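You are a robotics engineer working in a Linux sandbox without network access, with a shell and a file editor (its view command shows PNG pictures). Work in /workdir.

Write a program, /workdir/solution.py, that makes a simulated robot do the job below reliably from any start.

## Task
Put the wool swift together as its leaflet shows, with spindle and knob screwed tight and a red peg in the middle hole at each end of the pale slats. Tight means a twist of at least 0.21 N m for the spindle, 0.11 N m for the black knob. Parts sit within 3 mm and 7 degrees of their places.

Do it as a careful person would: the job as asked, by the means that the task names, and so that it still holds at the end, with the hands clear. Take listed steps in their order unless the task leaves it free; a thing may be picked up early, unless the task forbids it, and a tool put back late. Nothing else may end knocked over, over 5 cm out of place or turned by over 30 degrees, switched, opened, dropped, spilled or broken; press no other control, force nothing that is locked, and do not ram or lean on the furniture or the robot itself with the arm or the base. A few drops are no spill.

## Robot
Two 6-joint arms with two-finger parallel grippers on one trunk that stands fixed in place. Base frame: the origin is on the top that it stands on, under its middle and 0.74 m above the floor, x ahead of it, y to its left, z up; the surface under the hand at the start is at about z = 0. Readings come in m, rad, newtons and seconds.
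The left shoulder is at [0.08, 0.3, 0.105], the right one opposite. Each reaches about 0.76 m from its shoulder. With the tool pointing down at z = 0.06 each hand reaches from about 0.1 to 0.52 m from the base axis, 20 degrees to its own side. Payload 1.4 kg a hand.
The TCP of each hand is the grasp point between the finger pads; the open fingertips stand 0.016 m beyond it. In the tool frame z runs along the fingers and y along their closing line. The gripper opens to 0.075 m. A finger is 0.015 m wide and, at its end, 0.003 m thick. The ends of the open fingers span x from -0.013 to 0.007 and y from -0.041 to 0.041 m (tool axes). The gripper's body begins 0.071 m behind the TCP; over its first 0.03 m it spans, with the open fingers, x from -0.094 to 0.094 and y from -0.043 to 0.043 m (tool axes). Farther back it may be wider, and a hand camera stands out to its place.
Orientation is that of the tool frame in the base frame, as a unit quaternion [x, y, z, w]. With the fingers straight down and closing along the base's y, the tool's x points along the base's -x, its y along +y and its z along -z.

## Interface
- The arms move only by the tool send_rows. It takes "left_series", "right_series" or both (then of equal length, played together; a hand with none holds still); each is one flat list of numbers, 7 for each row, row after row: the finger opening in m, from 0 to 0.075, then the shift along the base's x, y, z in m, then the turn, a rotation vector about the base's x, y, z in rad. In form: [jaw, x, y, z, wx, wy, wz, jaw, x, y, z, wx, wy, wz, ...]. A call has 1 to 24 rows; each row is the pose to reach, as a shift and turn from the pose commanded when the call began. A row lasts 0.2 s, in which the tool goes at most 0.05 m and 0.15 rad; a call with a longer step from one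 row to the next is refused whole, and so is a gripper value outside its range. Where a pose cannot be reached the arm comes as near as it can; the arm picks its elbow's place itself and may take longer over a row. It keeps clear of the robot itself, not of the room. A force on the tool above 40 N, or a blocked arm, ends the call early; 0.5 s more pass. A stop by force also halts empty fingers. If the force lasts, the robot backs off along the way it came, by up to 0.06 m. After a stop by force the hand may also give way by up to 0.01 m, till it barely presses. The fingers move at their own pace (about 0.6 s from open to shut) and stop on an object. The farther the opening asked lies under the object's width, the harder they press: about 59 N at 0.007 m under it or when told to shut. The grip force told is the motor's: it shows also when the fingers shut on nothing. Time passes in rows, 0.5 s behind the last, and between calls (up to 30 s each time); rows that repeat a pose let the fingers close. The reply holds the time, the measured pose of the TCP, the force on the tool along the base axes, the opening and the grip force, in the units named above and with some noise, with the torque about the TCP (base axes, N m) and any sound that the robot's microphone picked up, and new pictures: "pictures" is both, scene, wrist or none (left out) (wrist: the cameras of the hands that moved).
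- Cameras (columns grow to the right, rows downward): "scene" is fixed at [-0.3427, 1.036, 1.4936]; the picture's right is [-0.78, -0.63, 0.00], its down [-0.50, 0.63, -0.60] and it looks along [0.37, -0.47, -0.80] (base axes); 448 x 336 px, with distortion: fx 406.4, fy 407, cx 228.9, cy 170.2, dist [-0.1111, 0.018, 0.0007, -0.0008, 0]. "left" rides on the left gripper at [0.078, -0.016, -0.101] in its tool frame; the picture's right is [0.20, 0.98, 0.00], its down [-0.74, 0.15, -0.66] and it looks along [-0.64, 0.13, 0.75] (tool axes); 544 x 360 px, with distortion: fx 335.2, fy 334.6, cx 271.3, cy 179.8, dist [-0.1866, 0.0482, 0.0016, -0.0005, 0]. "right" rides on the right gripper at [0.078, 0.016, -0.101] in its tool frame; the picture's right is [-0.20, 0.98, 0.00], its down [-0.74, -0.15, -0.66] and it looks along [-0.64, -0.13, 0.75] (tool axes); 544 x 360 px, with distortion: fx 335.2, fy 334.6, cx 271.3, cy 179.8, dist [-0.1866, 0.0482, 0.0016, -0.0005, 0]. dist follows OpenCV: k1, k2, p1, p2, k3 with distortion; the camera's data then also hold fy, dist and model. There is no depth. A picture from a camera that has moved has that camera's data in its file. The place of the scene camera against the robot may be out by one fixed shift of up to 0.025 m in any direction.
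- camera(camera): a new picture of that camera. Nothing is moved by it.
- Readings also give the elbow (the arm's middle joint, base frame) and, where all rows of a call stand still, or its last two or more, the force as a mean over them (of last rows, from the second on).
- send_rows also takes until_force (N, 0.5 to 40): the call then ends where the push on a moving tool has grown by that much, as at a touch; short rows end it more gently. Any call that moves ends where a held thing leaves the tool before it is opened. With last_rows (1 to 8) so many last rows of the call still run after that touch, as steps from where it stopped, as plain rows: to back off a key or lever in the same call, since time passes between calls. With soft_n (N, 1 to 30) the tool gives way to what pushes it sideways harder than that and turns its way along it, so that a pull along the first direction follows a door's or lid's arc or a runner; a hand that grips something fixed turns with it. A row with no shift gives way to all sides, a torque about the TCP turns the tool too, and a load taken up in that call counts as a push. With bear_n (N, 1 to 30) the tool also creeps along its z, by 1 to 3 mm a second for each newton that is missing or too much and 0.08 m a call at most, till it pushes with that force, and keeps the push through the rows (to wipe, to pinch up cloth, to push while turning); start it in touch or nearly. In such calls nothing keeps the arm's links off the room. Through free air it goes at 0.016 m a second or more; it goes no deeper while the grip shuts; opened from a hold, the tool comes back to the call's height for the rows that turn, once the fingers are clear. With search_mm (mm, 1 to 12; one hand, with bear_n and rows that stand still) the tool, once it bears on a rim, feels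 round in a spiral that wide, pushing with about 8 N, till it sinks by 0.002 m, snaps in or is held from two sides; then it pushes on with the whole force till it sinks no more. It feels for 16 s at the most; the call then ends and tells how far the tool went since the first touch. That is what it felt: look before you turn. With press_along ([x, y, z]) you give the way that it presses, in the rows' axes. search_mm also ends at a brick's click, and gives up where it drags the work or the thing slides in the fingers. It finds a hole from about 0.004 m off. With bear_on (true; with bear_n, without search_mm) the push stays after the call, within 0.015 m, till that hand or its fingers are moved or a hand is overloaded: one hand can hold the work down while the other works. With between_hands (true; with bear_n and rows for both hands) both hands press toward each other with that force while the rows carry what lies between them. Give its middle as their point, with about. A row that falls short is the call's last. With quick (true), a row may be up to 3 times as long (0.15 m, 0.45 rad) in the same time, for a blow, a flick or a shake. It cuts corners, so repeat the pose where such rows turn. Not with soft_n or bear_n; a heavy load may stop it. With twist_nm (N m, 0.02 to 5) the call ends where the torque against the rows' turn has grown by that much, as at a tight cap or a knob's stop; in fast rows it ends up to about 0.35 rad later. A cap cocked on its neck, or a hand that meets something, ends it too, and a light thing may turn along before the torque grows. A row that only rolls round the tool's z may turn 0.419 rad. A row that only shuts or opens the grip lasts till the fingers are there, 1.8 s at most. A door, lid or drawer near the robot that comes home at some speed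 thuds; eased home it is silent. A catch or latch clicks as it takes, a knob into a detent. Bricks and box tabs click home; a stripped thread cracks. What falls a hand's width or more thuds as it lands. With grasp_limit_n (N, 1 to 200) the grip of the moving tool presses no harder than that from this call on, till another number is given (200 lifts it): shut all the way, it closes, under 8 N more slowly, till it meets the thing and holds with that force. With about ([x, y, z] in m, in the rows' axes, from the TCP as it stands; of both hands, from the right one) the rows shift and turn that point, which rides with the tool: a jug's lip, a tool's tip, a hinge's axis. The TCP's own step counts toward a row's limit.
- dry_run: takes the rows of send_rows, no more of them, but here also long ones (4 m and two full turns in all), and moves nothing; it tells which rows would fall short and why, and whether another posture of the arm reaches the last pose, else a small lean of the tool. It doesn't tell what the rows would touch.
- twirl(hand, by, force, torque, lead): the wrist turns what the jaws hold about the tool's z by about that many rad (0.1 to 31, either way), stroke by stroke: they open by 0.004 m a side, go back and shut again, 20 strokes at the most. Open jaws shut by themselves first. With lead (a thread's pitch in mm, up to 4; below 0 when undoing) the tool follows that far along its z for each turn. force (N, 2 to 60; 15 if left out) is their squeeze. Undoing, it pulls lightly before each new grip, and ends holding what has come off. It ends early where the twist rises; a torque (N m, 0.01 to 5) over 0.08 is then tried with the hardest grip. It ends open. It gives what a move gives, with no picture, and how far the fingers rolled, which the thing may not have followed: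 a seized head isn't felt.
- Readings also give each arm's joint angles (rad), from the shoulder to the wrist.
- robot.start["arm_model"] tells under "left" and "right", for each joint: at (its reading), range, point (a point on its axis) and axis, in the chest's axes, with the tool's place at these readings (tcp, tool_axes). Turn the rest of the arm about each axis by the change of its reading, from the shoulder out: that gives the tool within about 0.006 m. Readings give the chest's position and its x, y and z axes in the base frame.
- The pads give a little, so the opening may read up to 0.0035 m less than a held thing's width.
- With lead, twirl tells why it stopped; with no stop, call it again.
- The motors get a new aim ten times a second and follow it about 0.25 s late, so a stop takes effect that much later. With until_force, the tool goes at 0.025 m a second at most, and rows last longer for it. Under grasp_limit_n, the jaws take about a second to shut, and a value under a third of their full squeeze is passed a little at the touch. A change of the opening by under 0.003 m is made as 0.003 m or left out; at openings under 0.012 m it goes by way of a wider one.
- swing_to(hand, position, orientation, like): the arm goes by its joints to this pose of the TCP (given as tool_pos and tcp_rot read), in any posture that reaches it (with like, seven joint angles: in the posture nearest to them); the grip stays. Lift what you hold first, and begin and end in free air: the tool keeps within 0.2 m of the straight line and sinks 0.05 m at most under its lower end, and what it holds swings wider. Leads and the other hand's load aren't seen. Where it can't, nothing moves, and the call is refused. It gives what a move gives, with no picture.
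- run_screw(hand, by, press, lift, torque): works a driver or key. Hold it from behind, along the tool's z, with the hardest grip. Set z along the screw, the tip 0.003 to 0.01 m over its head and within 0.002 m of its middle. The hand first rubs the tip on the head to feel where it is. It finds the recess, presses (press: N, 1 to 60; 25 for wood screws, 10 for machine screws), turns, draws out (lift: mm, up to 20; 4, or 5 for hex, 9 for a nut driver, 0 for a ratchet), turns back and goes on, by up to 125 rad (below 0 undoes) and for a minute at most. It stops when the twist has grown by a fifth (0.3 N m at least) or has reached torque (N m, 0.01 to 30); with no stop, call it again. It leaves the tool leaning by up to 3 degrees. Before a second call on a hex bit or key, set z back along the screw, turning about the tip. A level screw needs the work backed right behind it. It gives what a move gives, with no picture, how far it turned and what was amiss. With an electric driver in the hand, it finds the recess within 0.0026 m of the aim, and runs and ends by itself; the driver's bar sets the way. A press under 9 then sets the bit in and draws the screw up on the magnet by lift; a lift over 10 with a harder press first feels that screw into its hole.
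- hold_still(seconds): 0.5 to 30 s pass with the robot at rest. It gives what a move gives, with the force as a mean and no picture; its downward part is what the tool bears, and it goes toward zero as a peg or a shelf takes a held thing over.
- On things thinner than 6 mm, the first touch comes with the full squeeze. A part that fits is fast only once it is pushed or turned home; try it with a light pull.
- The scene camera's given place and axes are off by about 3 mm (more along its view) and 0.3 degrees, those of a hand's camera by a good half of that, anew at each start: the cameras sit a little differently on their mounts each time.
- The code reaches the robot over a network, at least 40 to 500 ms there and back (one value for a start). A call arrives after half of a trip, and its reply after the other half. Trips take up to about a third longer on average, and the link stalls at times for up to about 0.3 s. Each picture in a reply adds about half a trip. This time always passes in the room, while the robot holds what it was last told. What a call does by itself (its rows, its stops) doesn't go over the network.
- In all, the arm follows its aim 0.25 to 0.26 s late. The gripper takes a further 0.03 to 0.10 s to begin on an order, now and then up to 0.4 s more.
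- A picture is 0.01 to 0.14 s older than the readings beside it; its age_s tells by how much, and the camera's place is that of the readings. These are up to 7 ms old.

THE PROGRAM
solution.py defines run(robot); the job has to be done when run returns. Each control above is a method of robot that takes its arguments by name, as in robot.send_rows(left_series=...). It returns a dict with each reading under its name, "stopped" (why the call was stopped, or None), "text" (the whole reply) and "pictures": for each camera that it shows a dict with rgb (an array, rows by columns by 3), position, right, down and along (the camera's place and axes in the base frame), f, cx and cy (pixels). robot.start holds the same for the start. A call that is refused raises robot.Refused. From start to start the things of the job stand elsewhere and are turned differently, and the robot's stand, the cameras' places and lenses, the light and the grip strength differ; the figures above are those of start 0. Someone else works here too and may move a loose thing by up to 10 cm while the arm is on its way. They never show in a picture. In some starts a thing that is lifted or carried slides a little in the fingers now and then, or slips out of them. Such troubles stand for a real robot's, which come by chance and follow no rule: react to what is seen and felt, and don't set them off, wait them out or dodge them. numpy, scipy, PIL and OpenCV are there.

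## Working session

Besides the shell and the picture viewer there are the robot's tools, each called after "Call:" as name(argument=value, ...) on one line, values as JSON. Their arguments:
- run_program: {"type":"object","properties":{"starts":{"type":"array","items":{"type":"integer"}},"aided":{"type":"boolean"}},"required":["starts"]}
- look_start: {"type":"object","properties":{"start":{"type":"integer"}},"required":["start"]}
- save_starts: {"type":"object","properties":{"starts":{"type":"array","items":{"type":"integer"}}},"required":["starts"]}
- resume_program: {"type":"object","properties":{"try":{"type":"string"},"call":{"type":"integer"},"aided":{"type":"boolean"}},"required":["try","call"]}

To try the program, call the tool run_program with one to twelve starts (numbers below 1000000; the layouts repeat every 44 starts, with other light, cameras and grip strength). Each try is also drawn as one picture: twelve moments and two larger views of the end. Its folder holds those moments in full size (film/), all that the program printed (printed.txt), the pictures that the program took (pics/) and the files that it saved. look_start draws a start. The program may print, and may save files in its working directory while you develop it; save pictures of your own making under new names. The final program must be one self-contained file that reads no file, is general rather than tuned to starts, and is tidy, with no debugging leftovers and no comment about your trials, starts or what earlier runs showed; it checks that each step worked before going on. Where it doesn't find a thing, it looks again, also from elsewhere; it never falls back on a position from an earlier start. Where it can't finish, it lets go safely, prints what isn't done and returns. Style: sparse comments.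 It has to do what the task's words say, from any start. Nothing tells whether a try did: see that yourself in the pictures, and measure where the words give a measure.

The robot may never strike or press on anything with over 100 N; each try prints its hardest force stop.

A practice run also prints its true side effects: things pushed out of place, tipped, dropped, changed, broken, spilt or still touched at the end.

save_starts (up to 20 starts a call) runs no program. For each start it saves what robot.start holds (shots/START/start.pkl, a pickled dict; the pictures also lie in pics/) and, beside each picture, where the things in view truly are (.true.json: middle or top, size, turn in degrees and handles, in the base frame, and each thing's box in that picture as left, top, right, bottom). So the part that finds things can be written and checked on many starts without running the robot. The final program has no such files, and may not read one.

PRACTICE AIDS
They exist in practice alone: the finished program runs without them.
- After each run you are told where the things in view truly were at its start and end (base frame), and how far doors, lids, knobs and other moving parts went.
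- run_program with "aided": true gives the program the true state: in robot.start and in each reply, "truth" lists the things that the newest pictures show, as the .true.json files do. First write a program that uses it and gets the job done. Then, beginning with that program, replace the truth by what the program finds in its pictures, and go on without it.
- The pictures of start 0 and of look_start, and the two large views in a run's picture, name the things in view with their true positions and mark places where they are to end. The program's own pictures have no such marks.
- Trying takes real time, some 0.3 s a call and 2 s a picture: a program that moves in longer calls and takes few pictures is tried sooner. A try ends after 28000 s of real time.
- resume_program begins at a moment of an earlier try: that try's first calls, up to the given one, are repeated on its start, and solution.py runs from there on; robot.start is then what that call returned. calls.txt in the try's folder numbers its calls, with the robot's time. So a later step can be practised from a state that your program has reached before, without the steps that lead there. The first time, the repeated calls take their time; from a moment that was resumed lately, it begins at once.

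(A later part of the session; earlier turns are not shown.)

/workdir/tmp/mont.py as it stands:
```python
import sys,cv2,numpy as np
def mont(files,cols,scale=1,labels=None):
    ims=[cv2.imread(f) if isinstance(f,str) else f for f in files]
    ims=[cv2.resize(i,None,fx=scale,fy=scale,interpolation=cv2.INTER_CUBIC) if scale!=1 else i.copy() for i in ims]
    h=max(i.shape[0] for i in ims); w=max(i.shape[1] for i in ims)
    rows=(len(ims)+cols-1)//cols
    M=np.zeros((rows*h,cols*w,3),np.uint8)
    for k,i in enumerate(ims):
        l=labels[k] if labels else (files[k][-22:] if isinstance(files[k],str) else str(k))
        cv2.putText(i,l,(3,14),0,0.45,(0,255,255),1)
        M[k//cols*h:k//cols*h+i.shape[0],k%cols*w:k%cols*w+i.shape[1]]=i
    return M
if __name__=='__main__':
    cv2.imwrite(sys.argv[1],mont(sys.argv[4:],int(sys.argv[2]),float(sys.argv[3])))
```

```bash
cd /workdir; cat > dev/base0.py <<'E'
import numpy as np, cv2, pickle, time
from scipy.spatial.transform import Rotation as Rot
np.set_printoptions(precision=4,suppress=True,linewidth=150)
def rv(v): return Rot.from_rotvec(v).as_matrix()
def logr(R): return Rot.from_matrix(R).as_rotvec()
def rx(a): c,s=np.cos(a),np.sin(a); return np.array([[1,0,0],[0,c,-s],[0,s,c]])
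def ry(a): c,s=np.cos(a),np.sin(a); return np.array([[c,0,s],[0,1,0],[-s,0,c]])
def rz(a): c,s=np.cos(a),np.sin(a); return np.array([[c,-s,0],[s,c,0],[0,0,1]])
DOWN=np.diag([-1.,1,-1])
def down(yaw=0.0, pitch=0.0): return rz(yaw)@ry(-pitch)@DOWN
SIDE={'left':1,'right':-1}
# angles: azimuth, shoulder, elbow, wrist pitch, wrist swing, roll
def fk(h,q):
    R=rz(q[0]); p=np.array([0.06,0.3*SIDE[h],0.105])+R@[0.02,0,0]
    R=R@ry(q[1]); p=p+R@[0,0,0.264]
    R=R@ry(q[2]); p=p+R@[0.245,0,0.06]
    R=R@ry(q[3]); p=p+R@[0,0,-0.074]
    R=R@rx(q[4])@rz(q[5])@DOWN
    return p+R@[0.044,0,0.1663],R
def angles(h,j):
    s=SIDE[h]; return np.array([-s*j[0],j[1],j[3]-np.pi/2,j[4]-np.pi/2,s*(j[5]-np.pi/2),s*j[6]])
LO=np.array([-2.58,-1.535,-1.535,-3.106,-1.535,-2.059]); HI=np.array([2.58,2.059,1.483,-0.035,1.535,2.059])
def ik(h,p,R):
    w=p-R@[0.044,0,0.1663]-[0.06,0.3*SIDE[h],0.105]
    a=np.arctan2(w[1],w[0]); M=rz(-a)@R@DOWN
    t=np.arctan2(M[0,2],M[2,2]); sw=-np.arcsin(np.clip(M[1,2],-1,1)); ro=np.arctan2(M[1,0],M[1,1])
    r=np.hypot(w[0],w[1])-0.02+0.074*np.sin(t); z=w[2]+0.074*np.cos(t)
    d=np.hypot(r,z); L=np.hypot(0.245,0.06)
    c=(d*d+0.264**2-L*L)/(2*d*0.264)
    if abs(c)>1: return None
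    s=np.arctan2(r,z)-np.arccos(c)
    f=np.arctan2(r-0.264*np.sin(s),z-0.264*np.cos(s))-np.arctan2(0.245,0.06)
    return np.array([a,s,f-s,t-f,sw,ro])
def margin(q): return -9 if q is None else min((q-LO).min(),(HI-q).min())
CAM={h:np.array([0.078,-0.016*SIDE[h],-0.101]) for h in SIDE}

class H:
    def __init__(s, robot):
        s.robot=robot; s.r=robot.start; s.log=[('start',{},robot.start)]
        s.jaw={'left':0.075,'right':0.075}
        s.cmd={h:s.pose(h) for h in SIDE}
    def pose(s,h):
        return np.array(s.r[h+'_tool_pos']), Rot.from_quat(s.r[h+'_tcp_rot']).as_matrix()
    def q(s,h): return angles(h,s.r[h+'_joint angles'])
    def call(s,name,**k):
        r=getattr(s.robot,name)(**k)
        if 'left_tool_pos' in r: s.r=r
        s.log.append((name,k,r))
        return r
    def path(s,h,poses,jaw=None,**k):
        if jaw is not None: s.jaw[h]=jaw
        for i in range(0,len(poses),20):
            p0,R0=s.cmd[h]; rows=[]
            for p,R in poses[i:i+20]: rows+=[s.jaw[h],*(p-p0),*logr(R@R0.T)]
            r=s.call('send_rows',**{h+'_series':[float(x) for x in rows]},**k)
            s.cmd[h]=(p,R)
            if r['stopped'] or 'out of reach' in r['text']:
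                print('  !!',s.extra()); s.cmd[h]=s.pose(h); break
        return r
    def extra(s):
        return [l for l in s.r['text'].split('\n') if not l.startswith(('left_','right_','chest','time_s','left joints allow','right joints allow'))]
    def line(s,h,p,R=None,step=0.04,hold=0,**k):
        p0,R0=s.cmd[h]; R=R0 if R is None else R; p=np.array(p,float); w=logr(R@R0.T)
        n=max(1,int(np.ceil(max(np.linalg.norm(p-p0)/step,np.linalg.norm(w)/0.13))))
        return s.path(h,[(p0+(p-p0)*i/n,rv(w*i/n)@R0) for i in list(range(1,n+1))+[n]*hold],**k)
    def joints(s,h,p,R,**k):
        q0=ik(h,*s.cmd[h]); q1=ik(h,np.array(p,float),R)
        if margin(q1)<0: print('unreachable',p,q1); return None
        for n in range(1,100):
            P=[fk(h,q0+(q1-q0)*i/n) for i in range(n+1)]
            if all(np.linalg.norm(a[0]-b[0])<0.045 and np.linalg.norm(logr(a[1]@b[1].T))<0.14 for a,b in zip(P,P[1:])): break
        return s.path(h,P[1:],**k)
    def err(s,h):
        p,R=s.pose(h); return np.round((p-s.cmd[h][0])*1000,1),np.round(np.degrees(logr(R@s.cmd[h][1].T)),2)
    def look(s,h,t,yaw,pitch,dist,off=0.35,**k):
        R=down(yaw,pitch); d=np.array([-np.sin(off),0.12*SIDE[h],np.cos(off)]); d/=np.linalg.norm(d)
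        p=np.array(t)-R@(CAM[h]+d*dist)
        if s.joints(h,p,R,**k) is not None:
            print('look',h,p,s.err(h)); return s.pic(h)
    def pic(s,c):
        return s.call('camera',camera=c)['pictures'][c]
    def save(s,n='log.pkl'):
        pickle.dump(s.log,open(n,'wb'))
E
python3 - <<'E'
import sys; sys.path.insert(0,'/workdir/dev')
from base0 import *
L=pickle.load(open('/workdir/runs/005_start1/log.pkl','rb'))
for n,k,r in L[:7]:
    if n=='send_rows':
        for h in SIDE:
            q=angles(h,r[h+'_joint angles']); p,R=fk(h,q)
            R1=Rot.from_quat(r[h+'_tcp_rot']).as_matrix()
            print((p-r[h+'_tool_pos'])*1000,np.degrees(logr(R@R1.T)),ik(h,np.array(r[h+'_tool_pos']),R1)-q)
for pitch in (0,0.2,0.4,0.6,0.8,1.2):
  for yaw in (0,np.pi/2):
    o=f'pitch {pitch} yaw {yaw:.1f}: '
    for r in np.arange(0.05,0.66,0.05):
        zs=[z for z in np.arange(0.0,0.6,0.005) if margin(ik('left',np.array([0.06+r,0.3,z]),down(yaw,pitch)))>0.02]
        o+=f'{r:.2f}:'+(f'{min(zs)*1000:.0f}-{max(zs)*1000:.0f} ' if zs else '- ')
    print(o)
E
cat dev/base0.py > solution.py; cat >> solution.py <<'E'

def run(robot):
    h=H(robot)
    h.line('right',[0.33,-0.3,0.15],down(0,0.1))
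    t=[0.294,-0.077,0.016]
    for yaw,pitch,dist in ((0.8,0,0.19),(np.pi/2,0.0,0.18),(np.pi/2,0.5,0.19),(2.4,0.4,0.19),(0,0.3,0.19)):
        h.look('right',t,yaw,pitch,dist)
    h.line('right',h.cmd['right'][0]+[0,0,0.05])
    h.look('right',[0.073,-0.111,0.014],2.0,0.2,0.2)
    h.line('right',h.cmd['right'][0]+[0,0,0.05])
    h.joints('right',[0.25,-0.2,0.16],down(0.5,0.2))
    h.look('right',[0.423,-0.05,0.07],0.8,0.7,0.24)
    h.line('right',h.cmd['right'][0]+[0,0,0.03])
    h.look('right',[0.407,-0.242,0.005],0.0,0.2,0.19)
    h.line('left',[0.33,0.3,0.15],down(0,0.1))
    h.look('left',[0.362,0.272,0.009],0.0,0.0,0.19)
    h.look('left',[0.362,0.272,0.009],1.0,0.3,0.19)
    h.look('left',[0.286,0.388,0.009],1.4,0.5,0.19)
    h.look('left',[0.475,0.51,0.009],1.4,0.5,0.19)
    h.look('left',[0.475,0.51,0.009],0.5,0.1,0.2)
    h.look('left',[0.305,0.602,0.009],1.6,0.5,0.19)
    h.save()
E
```

```text
[-0.0762  0.1777 -0.429 ] [ 0.0802  0.0812 -0.0414] [ 0.0001 -0.0005 -0.0012  0.0001 -0.0008  0.0009]
[-0.0442  0.1287  0.0785] [-0.0229 -0.0271  0.0508] [-0.0006  0.0006 -0.0005  0.0004  0.0004 -0.0003]
[-0.4664 -0.0154 -0.06  ] [ 0.0118  0.0336 -0.1053] [ 0.0004  0.0013 -0.0016 -0.0003  0.0003  0.0014]
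[-0.0442  0.2287  0.0785] [-0.0229 -0.0271  0.0508] [-0.0009  0.0006 -0.0005  0.0004  0.0004 -0.    ]
[ 0.0334  0.1371 -0.559 ] [-0.0562  0.0662  0.0502] [-0.0009  0.     -0.0024  0.0014  0.0012 -0.0003]
[-0.0442  0.2287  0.0785] [-0.0229 -0.0271  0.0508] [-0.0009  0.0006 -0.0005  0.0004  0.0004 -0.    ]
[-0.0989  0.1699 -0.2164] [ 0.0266 -0.0358  0.0232] [-0.0001  0.0022 -0.0044  0.0027 -0.0007 -0.0001]
[-0.0442  0.2287  0.0785] [-0.0229 -0.0271  0.0508] [-0.0009  0.0006 -0.0005  0.0004  0.0004 -0.    ]
pitch 0 yaw 0.0: 0.05:0-105 0.10:0-140 0.15:0-160 0.20:0-170 0.25:0-170 0.30:0-160 0.35:0-140 0.40:0-105 0.45:0-45 0.50:- 0.55:- 0.60:- 0.65:- 
pitch 0 yaw 1.6: 0.05:0-80 0.10:0-120 0.15:0-150 0.20:0-165 0.25:0-170 0.30:0-170 0.35:0-160 0.40:0-135 0.45:0-100 0.50:0-30 0.55:- 0.60:- 0.65:- 
pitch 0.2 yaw 0.0: 0.05:0-115 0.10:0-165 0.15:0-195 0.20:0-210 0.25:0-215 0.30:0-215 0.35:0-200 0.40:0-175 0.45:0-135 0.50:0-60 0.55:- 0.60:- 0.65:- 
pitch 0.2 yaw 1.6: 0.05:0-60 0.10:0-110 0.15:0-145 0.20:0-160 0.25:0-170 0.30:0-165 0.35:0-155 0.40:0-135 0.45:0-95 0.50:0-30 0.55:- 0.60:- 0.65:- 
pitch 0.4 yaw 0.0: 0.05:0-125 0.10:0-195 0.15:0-230 0.20:0-255 0.25:0-265 0.30:0-265 0.35:0-260 0.40:0-240 0.45:0-210 0.50:0-155 0.55:0-60 0.60:- 0.65:- 
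pitch 0.4 yaw 1.6: 0.05:- 0.10:0-90 0.15:0-125 0.20:0-150 0.25:0-160 0.30:0-160 0.35:0-150 0.40:0-125 0.45:0-90 0.50:0-25 0.55:- 0.60:- 0.65:- 
pitch 0.6 yaw 0.0: 0.05:- 0.10:0-235 0.15:0-275 0.20:0-305 0.25:0-315 0.30:0-320 0.35:0-315 0.40:0-300 0.45:0-275 0.50:0-230 0.55:0-165 0.60:0-70 0.65:- 
pitch 0.6 yaw 1.6: 0.05:- 0.10:- 0.15:0-100 0.20:0-125 0.25:0-140 0.30:0-140 0.35:0-135 0.40:0-115 0.45:0-75 0.50:0-5 0.55:- 0.60:- 0.65:- 
pitch 0.8 yaw 0.0: 0.05:- 0.10:75-285 0.15:0-330 0.20:0-360 0.25:0-375 0.30:0-380 0.35:0-375 0.40:0-360 0.45:0-330 0.50:0-295 0.55:0-245 0.60:0-175 0.65:0-70 
pitch 0.8 yaw 1.6: 0.05:- 0.10:- 0.15:- 0.20:- 0.25:- 0.30:0-115 0.35:0-110 0.40:0-90 0.45:0-50 0.50:- 0.55:- 0.60:- 0.65:- 
pitch 1.2 yaw 0.0: 0.05:- 0.10:- 0.15:165-455 0.20:85-475 0.25:65-485 0.30:35-485 0.35:0-475 0.40:0-460 0.45:0-440 0.50:0-415 0.55:0-380 0.60:0-330 0.65:0-270 
pitch 1.2 yaw 1.6: 0.05:- 0.10:- 0.15:- 0.20:- 0.25:- 0.30:- 0.35:- 0.40:- 0.45:- 0.50:- 0.55:- 0.60:- 0.65:- 
```

Call:
run_program(starts=[0])

```text
start 0: the program ran to its end; ended at 44 s after 32 calls; force stops 0; side effects: none; picture: runs/006_start0/film.png
truly, at the start (base frame, m): threaded base slat middle [0.362, 0.272, 0.009], turned 159.0 degrees; dark cross slat middle [0.286, 0.388, 0.009], turned 177.0 degrees; pale swift slat middle [0.475, 0.51, 0.009], turned -178.0 degrees; pale swift slat middle [0.305, 0.602, 0.009], turned -172.0 degrees; red peg middle [0.423, -0.024, 0.065], turned 93.0 degrees; red peg middle [0.48, -0.021, 0.065], turned 93.0 degrees; red peg middle [0.426, -0.084, 0.065], turned 93.0 degrees; red peg middle [0.483, -0.081, 0.065], turned 93.0 degrees; bearing disc middle [0.407, -0.242, 0.005], turned -151.0 degrees; spindle middle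 [0.294, -0.077, 0.016], turned 180.0 degrees; black knob middle [0.073, -0.111, 0.014], turned 82.0 degrees; orange cotton reel middle [0.378, -0.32, 0.023], turned 90.0 degrees; green cotton reel middle [0.368, -0.395, 0.023], turned 90.0 degrees; yellow cotton reel middle [0.288, -0.325, 0.023], turned 90.0 degrees; turned column middle [0.463, -0.42, 0.04], turned 90.0 degrees; red cotton reel middle [0.278, -0.4, 0.023], turned 90.0 degrees
truly, at the end (base frame, m): threaded base slat middle [0.362, 0.272, 0.009], turned 159.0 degrees; dark cross slat middle [0.286, 0.388, 0.009], turned 177.0 degrees; pale swift slat middle [0.475, 0.51, 0.009], turned -178.0 degrees; pale swift slat middle [0.305, 0.602, 0.009], turned -172.0 degrees; red peg middle [0.423, -0.024, 0.065], turned 93.0 degrees; red peg middle [0.48, -0.021, 0.065], turned 93.0 degrees; red peg middle [0.426, -0.084, 0.065], turned 93.0 degrees; red peg middle [0.483, -0.081, 0.065], turned 93.0 degrees; bearing disc middle [0.407, -0.242, 0.005], turned -151.0 degrees; spindle middle [0.294, -0.077, 0.016], turned 180.0 degrees; black knob middle [0.073, -0.111, 0.014], turned 82.0 degrees; orange cotton reel middle [0.378, -0.32, 0.023], turned 90.0 degrees; yellow cotton reel middle [0.288, -0.325, 0.023], turned 90.0 degrees; green cotton reel middle [0.368, -0.395, 0.023], turned 90.0 degrees; peg block middle [0.423, -0.054, 0.013], turned -87.0 degrees; turned column middle [0.463, -0.42, 0.04], turned 90.0 degrees
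look right [ 0.2985 -0.0628  0.0922] (array([-6.2, -2.9,  0.7]), array([ 0.11,  0.92, -0.55]))
look right [ 0.2886 -0.0603  0.0829] (array([-0.6,  0.4, -4.4]), array([-0.73,  1.22, -2.11]))
look right [ 0.2874 -0.1019  0.0893] (array([-1.6, -7. , -1.9]), array([-2.99,  0.69, -1.41]))
look right [ 0.3024 -0.0937  0.0914] (array([ 0.4, -3. , -0.5]), array([ 0.18, -0.27, -2.33]))
look right [ 0.2842 -0.0704  0.0927] (array([-1.3, -0.8, -2.3]), array([-0.53,  1.56,  2.  ]))
look right [ 0.0689 -0.1209  0.0998] (array([ 2.2, -0.6,  2.2]), array([-0.48, -0.66, -1.95]))
look right [ 0.3569 -0.1     0.1616] (array([-3.5, -6.9,  4. ]), array([-0.8 ,  0.83, -1.84]))
look right [ 0.4049 -0.2354  0.0823] (array([-3.1,  1.5, -0.7]), array([ 0.66, -0.25,  1.45]))
look left [0.3753 0.2654 0.0852] (array([-11.2,   1. ,  -3.2]), array([-0.34,  1.72, -0.69]))
look left [0.3623 0.2602 0.0857] (array([-2.8,  0. , -2.3]), array([-0.6 ,  1.96, -1.9 ]))
look left [0.2883 0.3624 0.0823] (array([ 0.2, -5.4, -0.2]), array([-1.32,  1.39, -1.45]))
look left [0.4773 0.4844 0.0823] (array([-0. ,  0.6,  2.5]), array([ 0.87, -0.84,  0.97]))
unreachable [0.4799 0.5038 0.0951] None
look left [0.3124 0.5774 0.0823] (array([-2.8, -1.3, -4.2]), array([-0.68,  1.59,  1.24]))
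```

```bash
cd /workdir; ls runs/006_start0/pics/*.png | xargs -n1 basename | tr '\n' ' '; python3 tmp/mont.py tmp/a.png 3 1 $(ls runs/006_start0/pics/*.png | grep -v 000_)
```

```text
000_left.png 000_right.png 000_scene.png 003_right.png 006_right.png 008_right.png 010_right.png 013_right.png 017_right.png 022_right.png 025_right.png 029_left.png 031_left.png 034_left.png 036_left.png 038_left.png 
```

View /workdir/tmp/a.png

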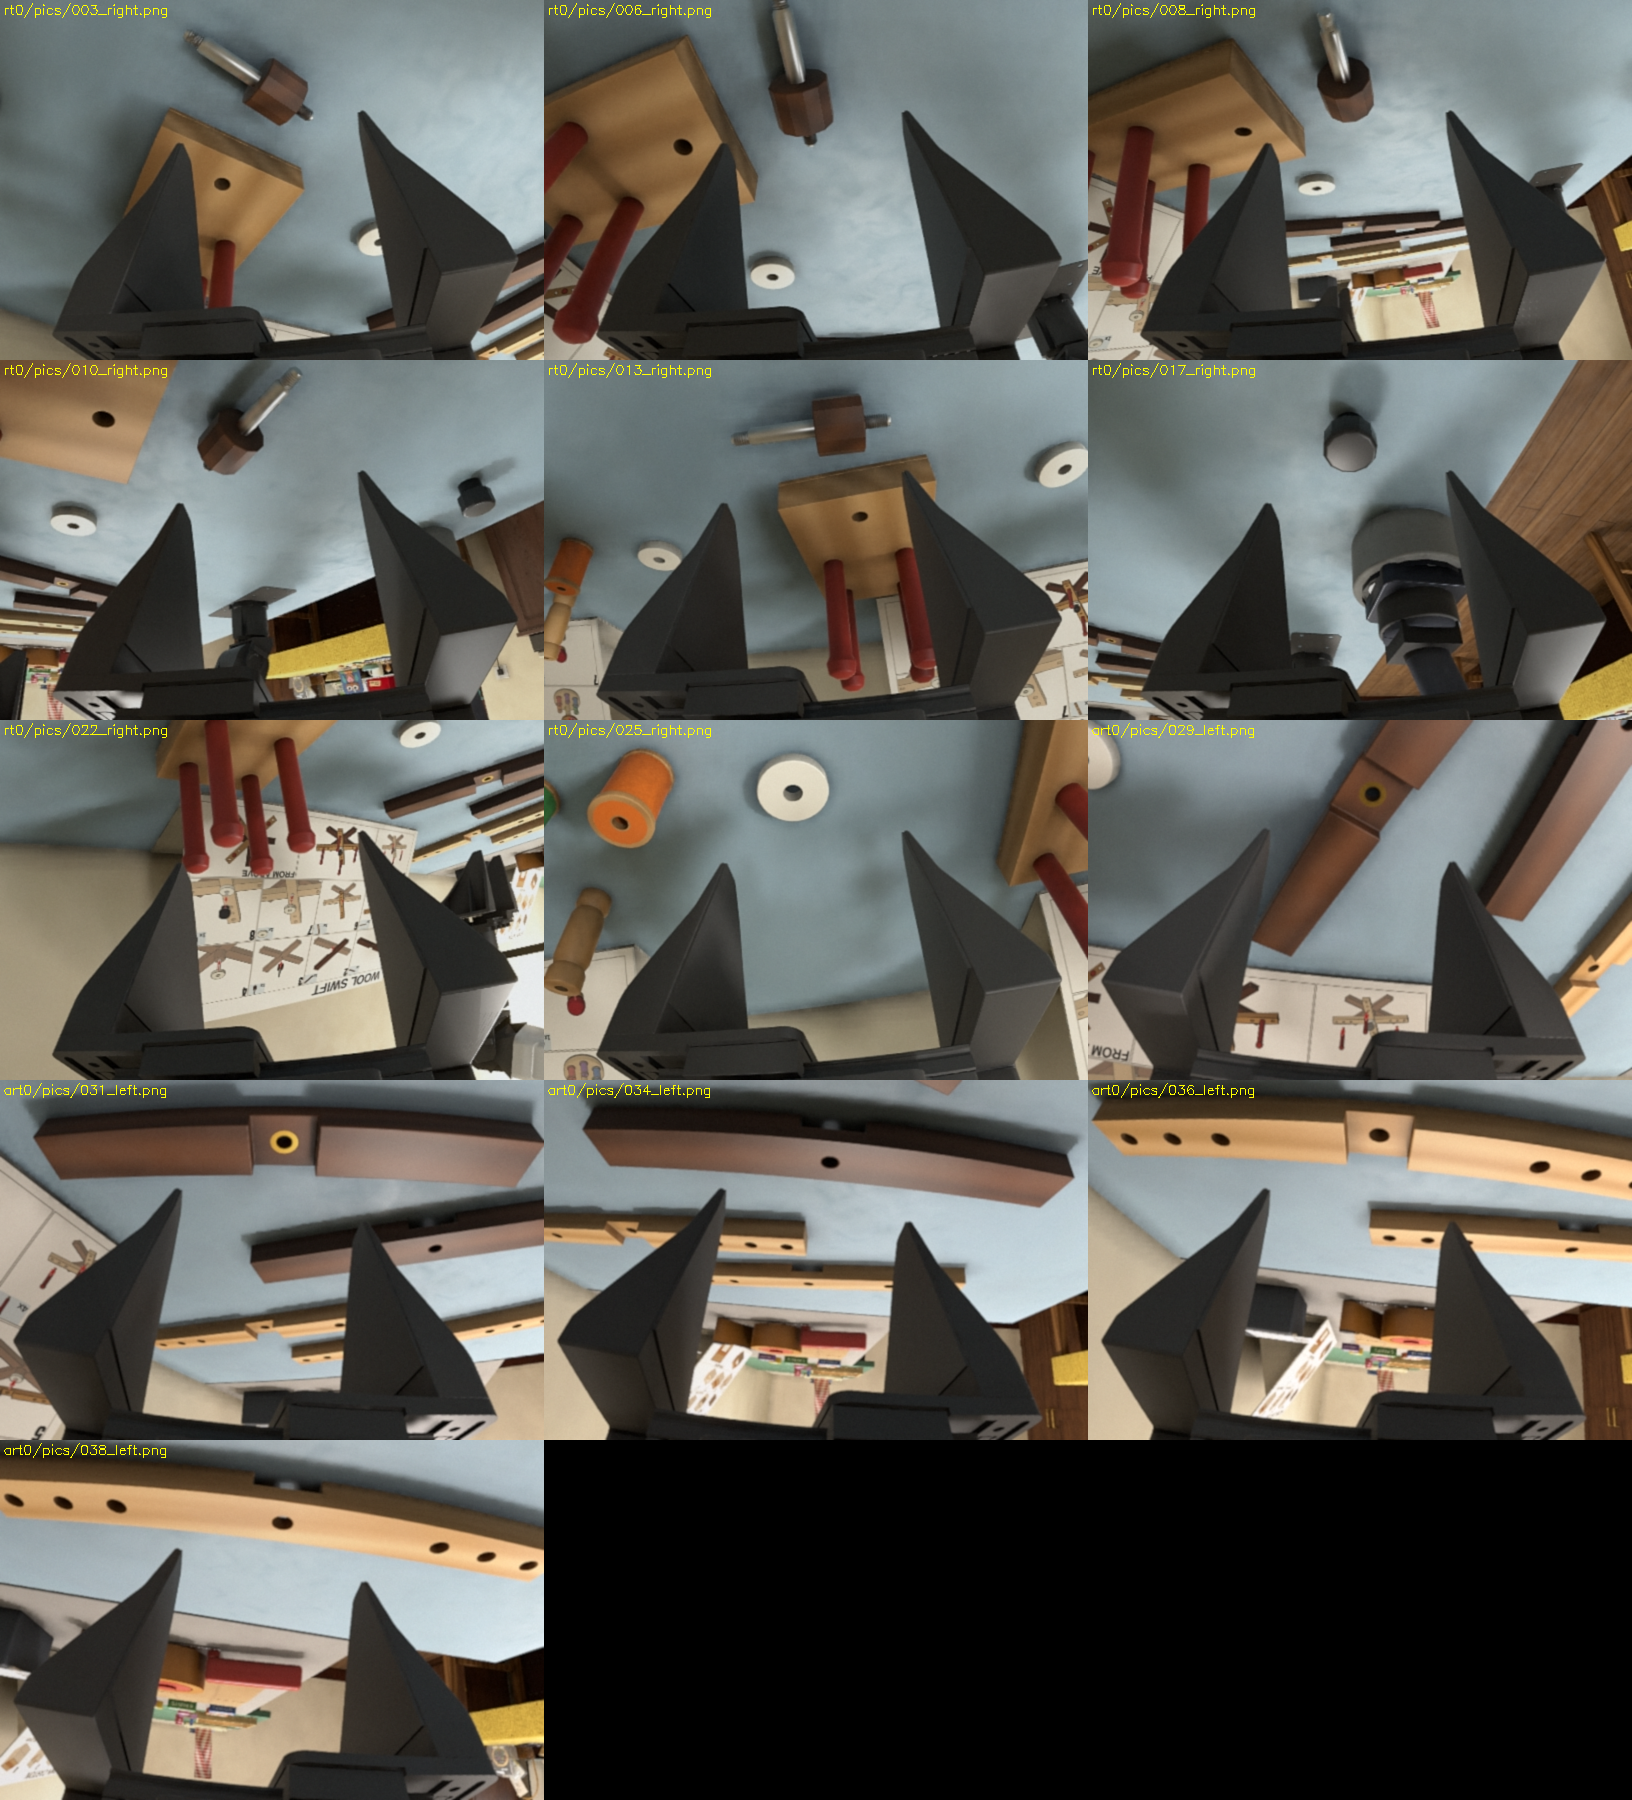

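```bash
cd /workdir; cat > tmp/crop.py <<'E'
import sys,cv2,numpy as np
sys.path.insert(0,'/workdir/tmp')
from mont import mont
def crop(f,x0,y0,x1,y1,s,g=1.0):
    im=cv2.imread(f)[y0:y1,x0:x1]
    im=(255*(im/255.)**g).astype(np.uint8)
    return cv2.resize(im,None,fx=s,fy=s,interpolation=cv2.INTER_CUBIC)
E
python3 - <<'E'
import sys; sys.path.insert(0,'/workdir/tmp')
from crop import *
d='/workdir/runs/006_start0/pics/'
ims=[crop(d+'013_right.png',175,15,365,115,4,0.7),crop(d+'003_right.png',160,25,350,130,4,0.7),crop(d+'010_right.png',430,90,525,165,6,0.6),crop(d+'022_right.png',160,60,350,165,4,0.7),crop(d+'022_right.png',180,140,385,285,3.5)[::-1,::-1].copy(),crop(d+'031_left.png',210,15,350,110,5,0.7)]
cv2.imwrite('/workdir/tmp/a.png',mont(ims,2))
E
```

```text
(no output)
```

View /workdir/tmp/a.png

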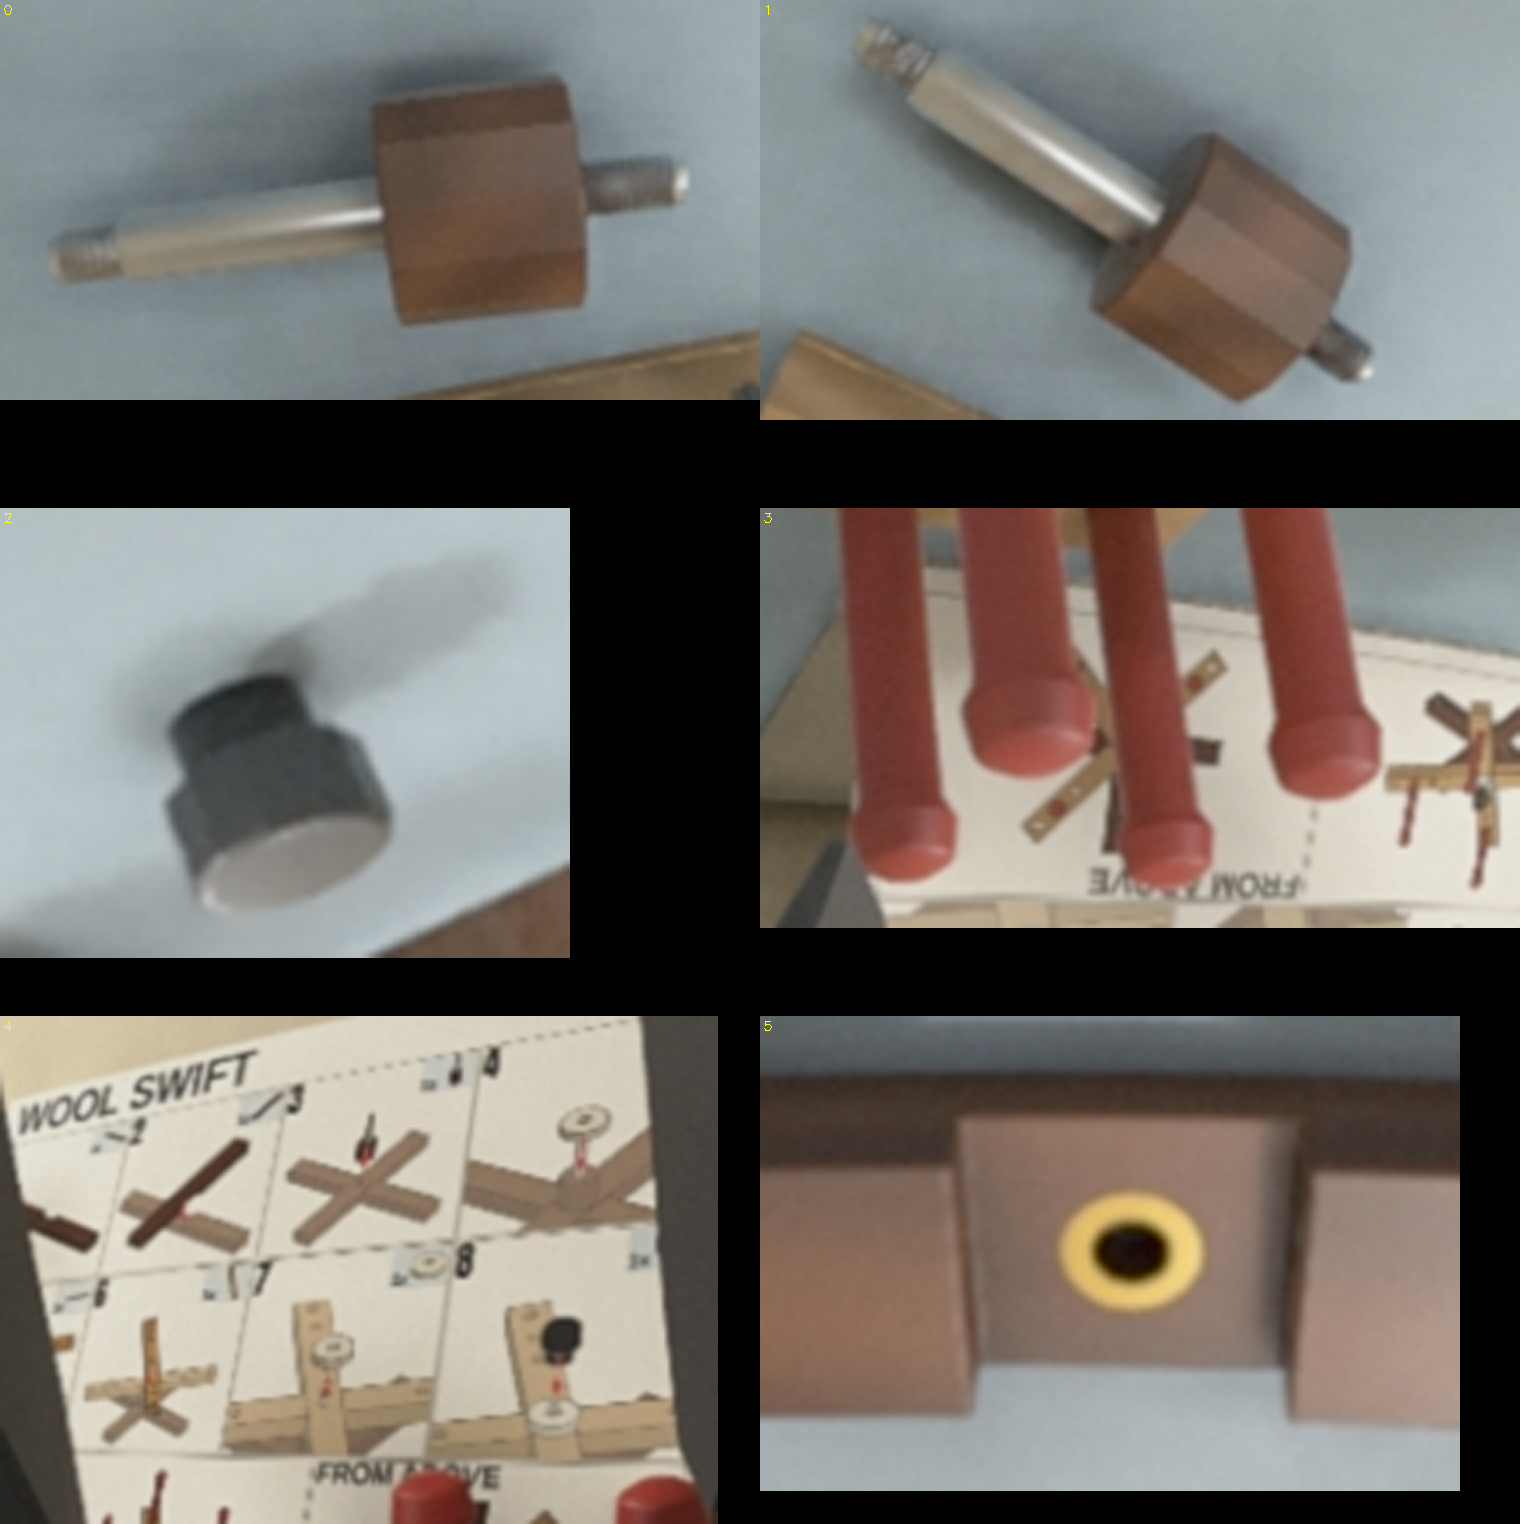

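```bash
cd /workdir; python3 tmp/mont.py tmp/a.png 4 1 $(for i in 12 13 16 17 20 21 24 25 27 30 32 40; do echo shots/$i/pics/000_scene.png; done); python3 tmp/mont.py tmp/b.png 6 0.55 $(for i in 2 3 7 8 9 11 12 13 16 17 20 21 24 25 27 30 32 40; do echo shots/$i/pics/000_right.png shots/$i/pics/000_left.png; done)
```

```text
(no output)
```

View /workdir/tmp/a.png

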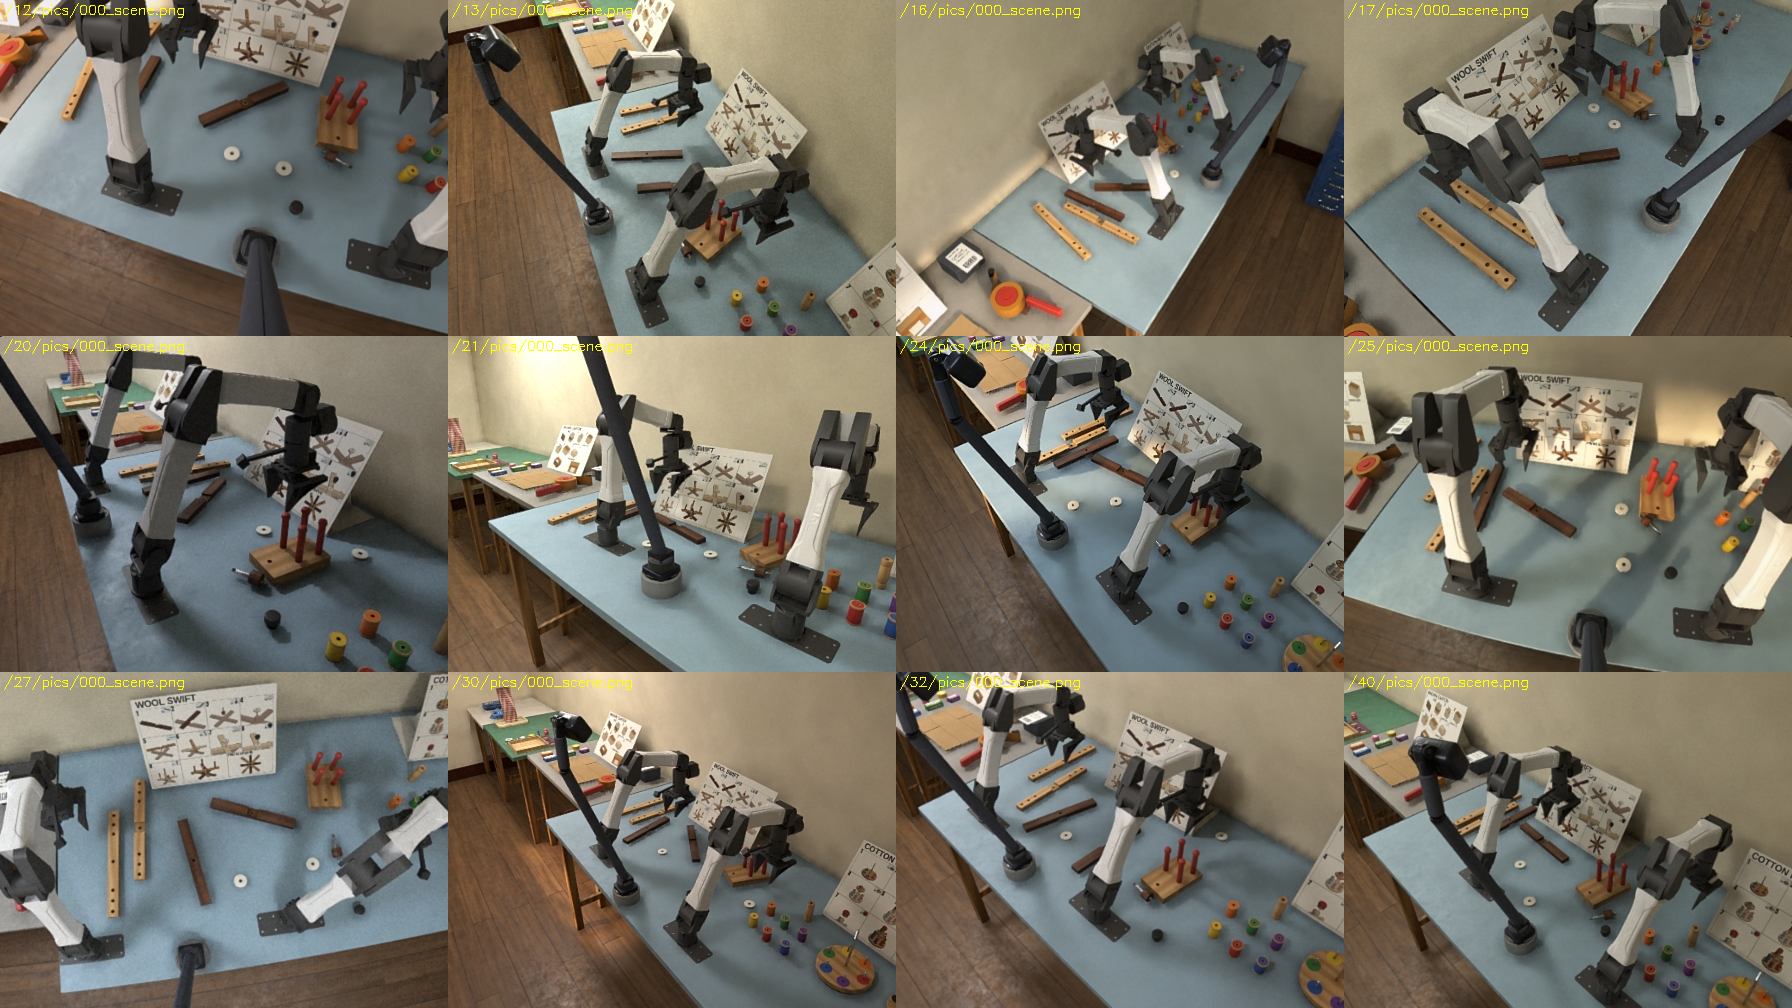

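View /workdir/tmp/b.png

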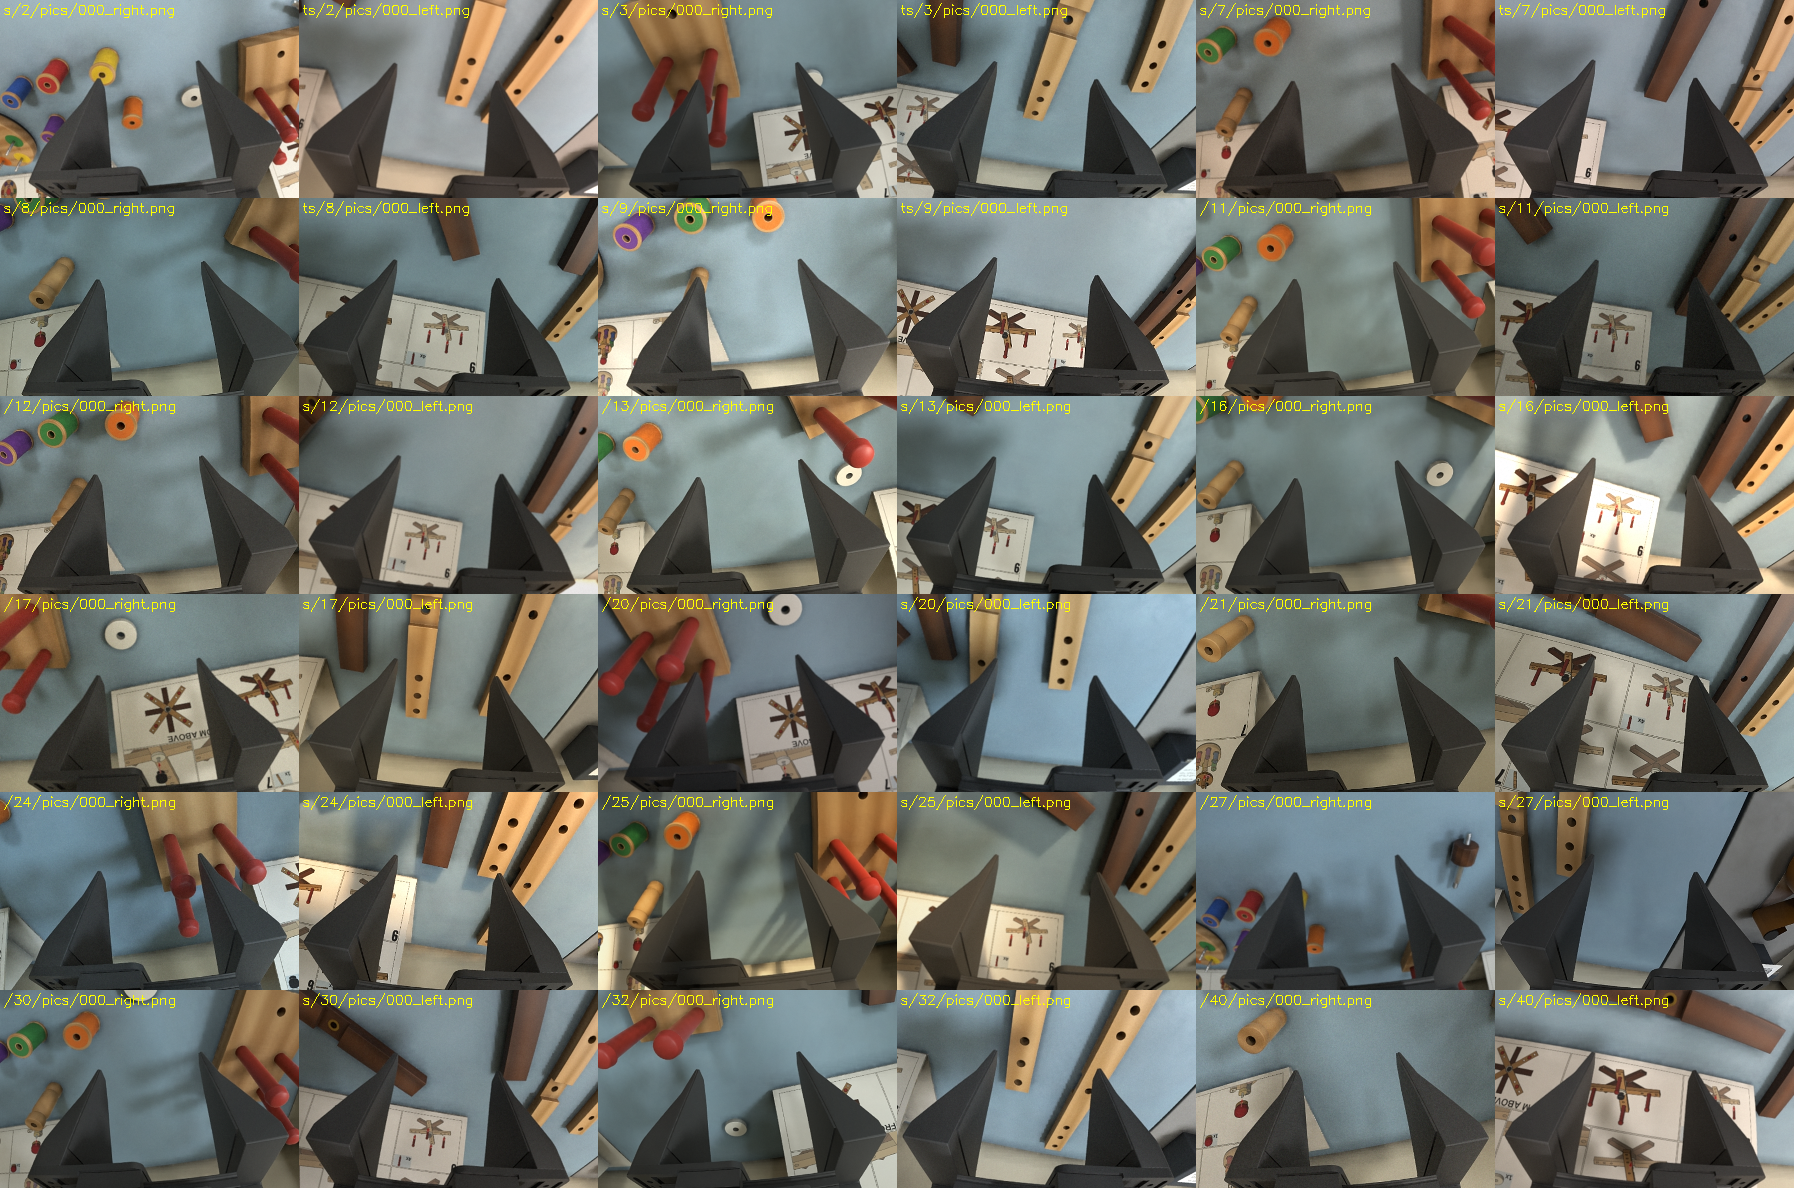

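```bash
cd /workdir; cat dev/base0.py > solution.py; cat >> solution.py <<'E'

def run(robot):
    h=H(robot)
    rng=np.random.default_rng(1)
    T={}
    for c in robot.start['truth']: print(c) if False else None
    h.line('left',h.cmd['left'][0]+[-0.03,0,0.03])
    h.line('right',h.cmd['right'][0]+[-0.03,0,0.03])
    h.joints('left',[0.12,0.55,0.15],down(1.2,0.0))
    for j in (0.075,0.055,0.035,0.02,0.0):
        h.line('left',h.cmd['left'][0],jaw=j,hold=5); h.pic('left'); print(j,h.r['left_finger_gap'],h.r['left_grasp_force'])
    h.line('left',h.cmd['left'][0],jaw=0.075,hold=4)
    things=[t for t in robot.start['truth'] if 'slat' in t['name']] if isinstance(robot.start['truth'],list) else None
    n=0
    while n<36:
        t=things[rng.integers(len(things))]
        c=np.array(t['centre'])+[rng.normal(0,0.02),rng.normal(0,0.02),0]
        az=np.arctan2(c[1]-0.3,c[0]-0.06)
        yaw=az+rng.uniform(-1.8,1.8); pitch=rng.uniform(-0.15,0.5); dist=rng.uniform(0.18,0.3)
        R=down(yaw,pitch)@rx(rng.normal(0,0.1)); d=np.array([-np.sin(0.4),0.12,np.cos(0.4)]); d/=np.linalg.norm(d)
        p=c-R@(CAM['left']+d*dist)
        if margin(ik('left',p,R))<0.06 or p[2]<0.08 or p[0]>0.42 or p[1]<0.03: continue
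        h.joints('left',p,R,pictures='wrist'); n+=1
    h.joints('left',[0.28,0.13,0.08],down(0,0.0))
    for ax in (0,1,2):
        for sg in (1,-1):
            o=[]
            for i in range(10):
                p0=h.pose('left')[0]
                h.line('left',h.cmd['left'][0]+np.eye(3)[ax]*sg*0.002,pictures='wrist' if i%3==0 and ax<2 else 'none')
                o.append(np.round((h.pose('left')[0]-p0)*1000,1).tolist())
            print(ax,sg,o,h.err('left'),h.r['left_wrist_force'])
    h.save()
E
```

```text
(no output)
```

Call:
run_program(starts=[1], aided=true)

```text
start 1: the program ran to its end; ended at 205 s after 117 calls; force stops 0; side effects: none; picture: runs/007_start1/film.png
truly, at the start (base frame, m): threaded base slat middle [0.298, 0.121, 0.009], turned 72.0 degrees; dark cross slat middle [0.288, 0.393, 0.009], turned 170.0 degrees; pale swift slat middle [0.229, 0.516, 0.009], turned -7.0 degrees; pale swift slat middle [0.346, 0.594, 0.009], turned 178.0 degrees; red peg middle [0.389, -0.093, 0.065], turned 80.0 degrees; red peg middle [0.445, -0.103, 0.065], turned 80.0 degrees; red peg middle [0.378, -0.152, 0.065], turned 80.0 degrees; red peg middle [0.434, -0.162, 0.065], turned 80.0 degrees; bearing disc middle [0.184, -0.154, 0.005], turned 90.0 degrees; bearing disc middle [0.188, -0.005, 0.005], turned 116.0 degrees; spindle middle [0.327, -0.112, 0.055], turned 80.0 degrees; black knob middle [0.239, -0.184, 0.014], turned 83.0 degrees; orange cotton reel middle [0.328, -0.32, 0.023], turned 90.0 degrees; turned column middle [0.413, -0.42, 0.04], turned 90.0 degrees; green cotton reel middle [0.318, -0.395, 0.023], turned 90.0 degrees; yellow cotton reel middle [0.238, -0.325, 0.023], turned 90.0 degrees
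truly, at the end (base frame, m): threaded base slat middle [0.298, 0.121, 0.009], turned 72.0 degrees; dark cross slat middle [0.288, 0.393, 0.009], turned 170.0 degrees; pale swift slat middle [0.229, 0.516, 0.009], turned -7.0 degrees; pale swift slat middle [0.346, 0.594, 0.009], turned 178.0 degrees; red peg middle [0.389, -0.093, 0.065], turned 80.0 degrees; red peg middle [0.445, -0.103, 0.065], turned 80.0 degrees; red peg middle [0.378, -0.152, 0.065], turned 80.0 degrees; red peg middle [0.434, -0.162, 0.065], turned 80.0 degrees; bearing disc middle [0.184, -0.154, 0.005], turned 90.0 degrees; bearing disc middle [0.188, -0.005, 0.005], turned 116.0 degrees; spindle middle [0.327, -0.112, 0.055], turned 80.0 degrees; black knob middle [0.239, -0.184, 0.014], turned 83.0 degrees; orange cotton reel middle [0.328, -0.32, 0.023], turned 90.0 degrees; green cotton reel middle [0.318, -0.395, 0.023], turned 90.0 degrees; turned column middle [0.413, -0.42, 0.04], turned 90.0 degrees; yellow cotton reel middle [0.238, -0.325, 0.023], turned 90.0 degrees
0.075 0.075 0.0
0.055 0.055 0.0
0.035 0.035 0.0
0.02 0.02 0.0
0.0 0.0 43.6
0 1 [[3.5, -0.6, 0.5], [1.7, -0.4, -0.4], [1.4, 0.0, -0.3], [0.8, 0.1, -0.1], [2.4, -1.4, 0.6], [0.8, -0.4, -0.6], [3.3, -0.1, 0.1], [1.8, 0.2, 0.0], [3.3, -0.4, 0.6], [2.0, -0.4, -0.5]] (array([-3.9, -1.9,  1.4]), array([-0.46, -0.11,  0.  ])) [-3.4, 0.9, -0.8]
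0 -1 [[0.1, -0.1, 0.0], [-0.1, -0.1, 0.1], [-0.3, -0.3, 0.0], [-0.5, -0.4, 0.0], [-2.2, 1.3, -2.0], [-1.2, 0.2, -0.8], [-2.7, 0.7, -1.5], [-2.7, 0.2, 0.5], [-1.7, 0.2, 0.3], [-1.9, -0.3, 0.5]] (array([ 2.9, -0.5, -1.5]), array([ 0.11,  0.92, -0.23])) [2.5, -1.7, 1.3]
1 1 [[-2.2, 1.1, -0.4], [-0.1, 1.2, 0.7], [-0.9, 1.0, -0.6], [-1.3, 1.5, -0.4], [0.9, 1.5, 0.6], [-0.5, 2.0, -0.5], [0.1, 2.1, 0.2], [0.4, 2.4, 0.1], [0.4, 1.6, 0.1], [-0.2, 1.9, 0.1]] (array([-0.5, -4.2, -1.6]), array([0.23, 1.03, 0.11])) [3.2, -1.6, 0.2]
1 -1 [[0.0, 0.0, 0.0], [-0.4, -0.9, 0.2], [-0.1, -0.3, -0.1], [-0.2, -0.6, 0.0], [-1.6, -2.3, -0.1], [-0.5, -0.6, 0.1], [-0.3, -1.6, 0.4], [-0.5, -1.3, -0.2], [0.1, -2.7, 1.5], [-0.1, -1.9, 0.3]] (array([-4.1,  3.6,  0.5]), array([-0.23,  0.46, -0.23])) [-2.8, 3.2, -1.0]
2 1 [[1.3, -0.2, 1.2], [0.4, -1.1, 0.9], [1.3, -1.1, 3.1], [-1.1, 0.8, 0.8], [0.9, -0.3, 2.7], [-0.2, -0.1, 0.8], [-0.2, 0.3, 1.9], [0.1, -0.2, 2.0], [-0.4, 0.1, 1.7], [0.5, -0.3, 1.6]] (array([-1.5,  1.5, -2.8]), array([-0.23,  0.34, -0.23])) [-2.3, 3.2, -1.7]
2 -1 [[-0.1, 0.0, 0.0], [0.2, -0.2, 0.0], [0.1, -0.2, -0.1], [1.4, -0.8, -0.4], [0.9, -0.8, -0.2], [0.0, 0.1, -2.1], [0.2, -0.3, -1.1], [-0.7, 0.4, -2.3], [0.2, -0.5, -1.6], [0.3, 0.2, -2.1]] (array([ 1. , -0.6,  7.3]), array([-0.8 , -0.46, -0.23])) [-0.3, 0.3, 2.3]
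```

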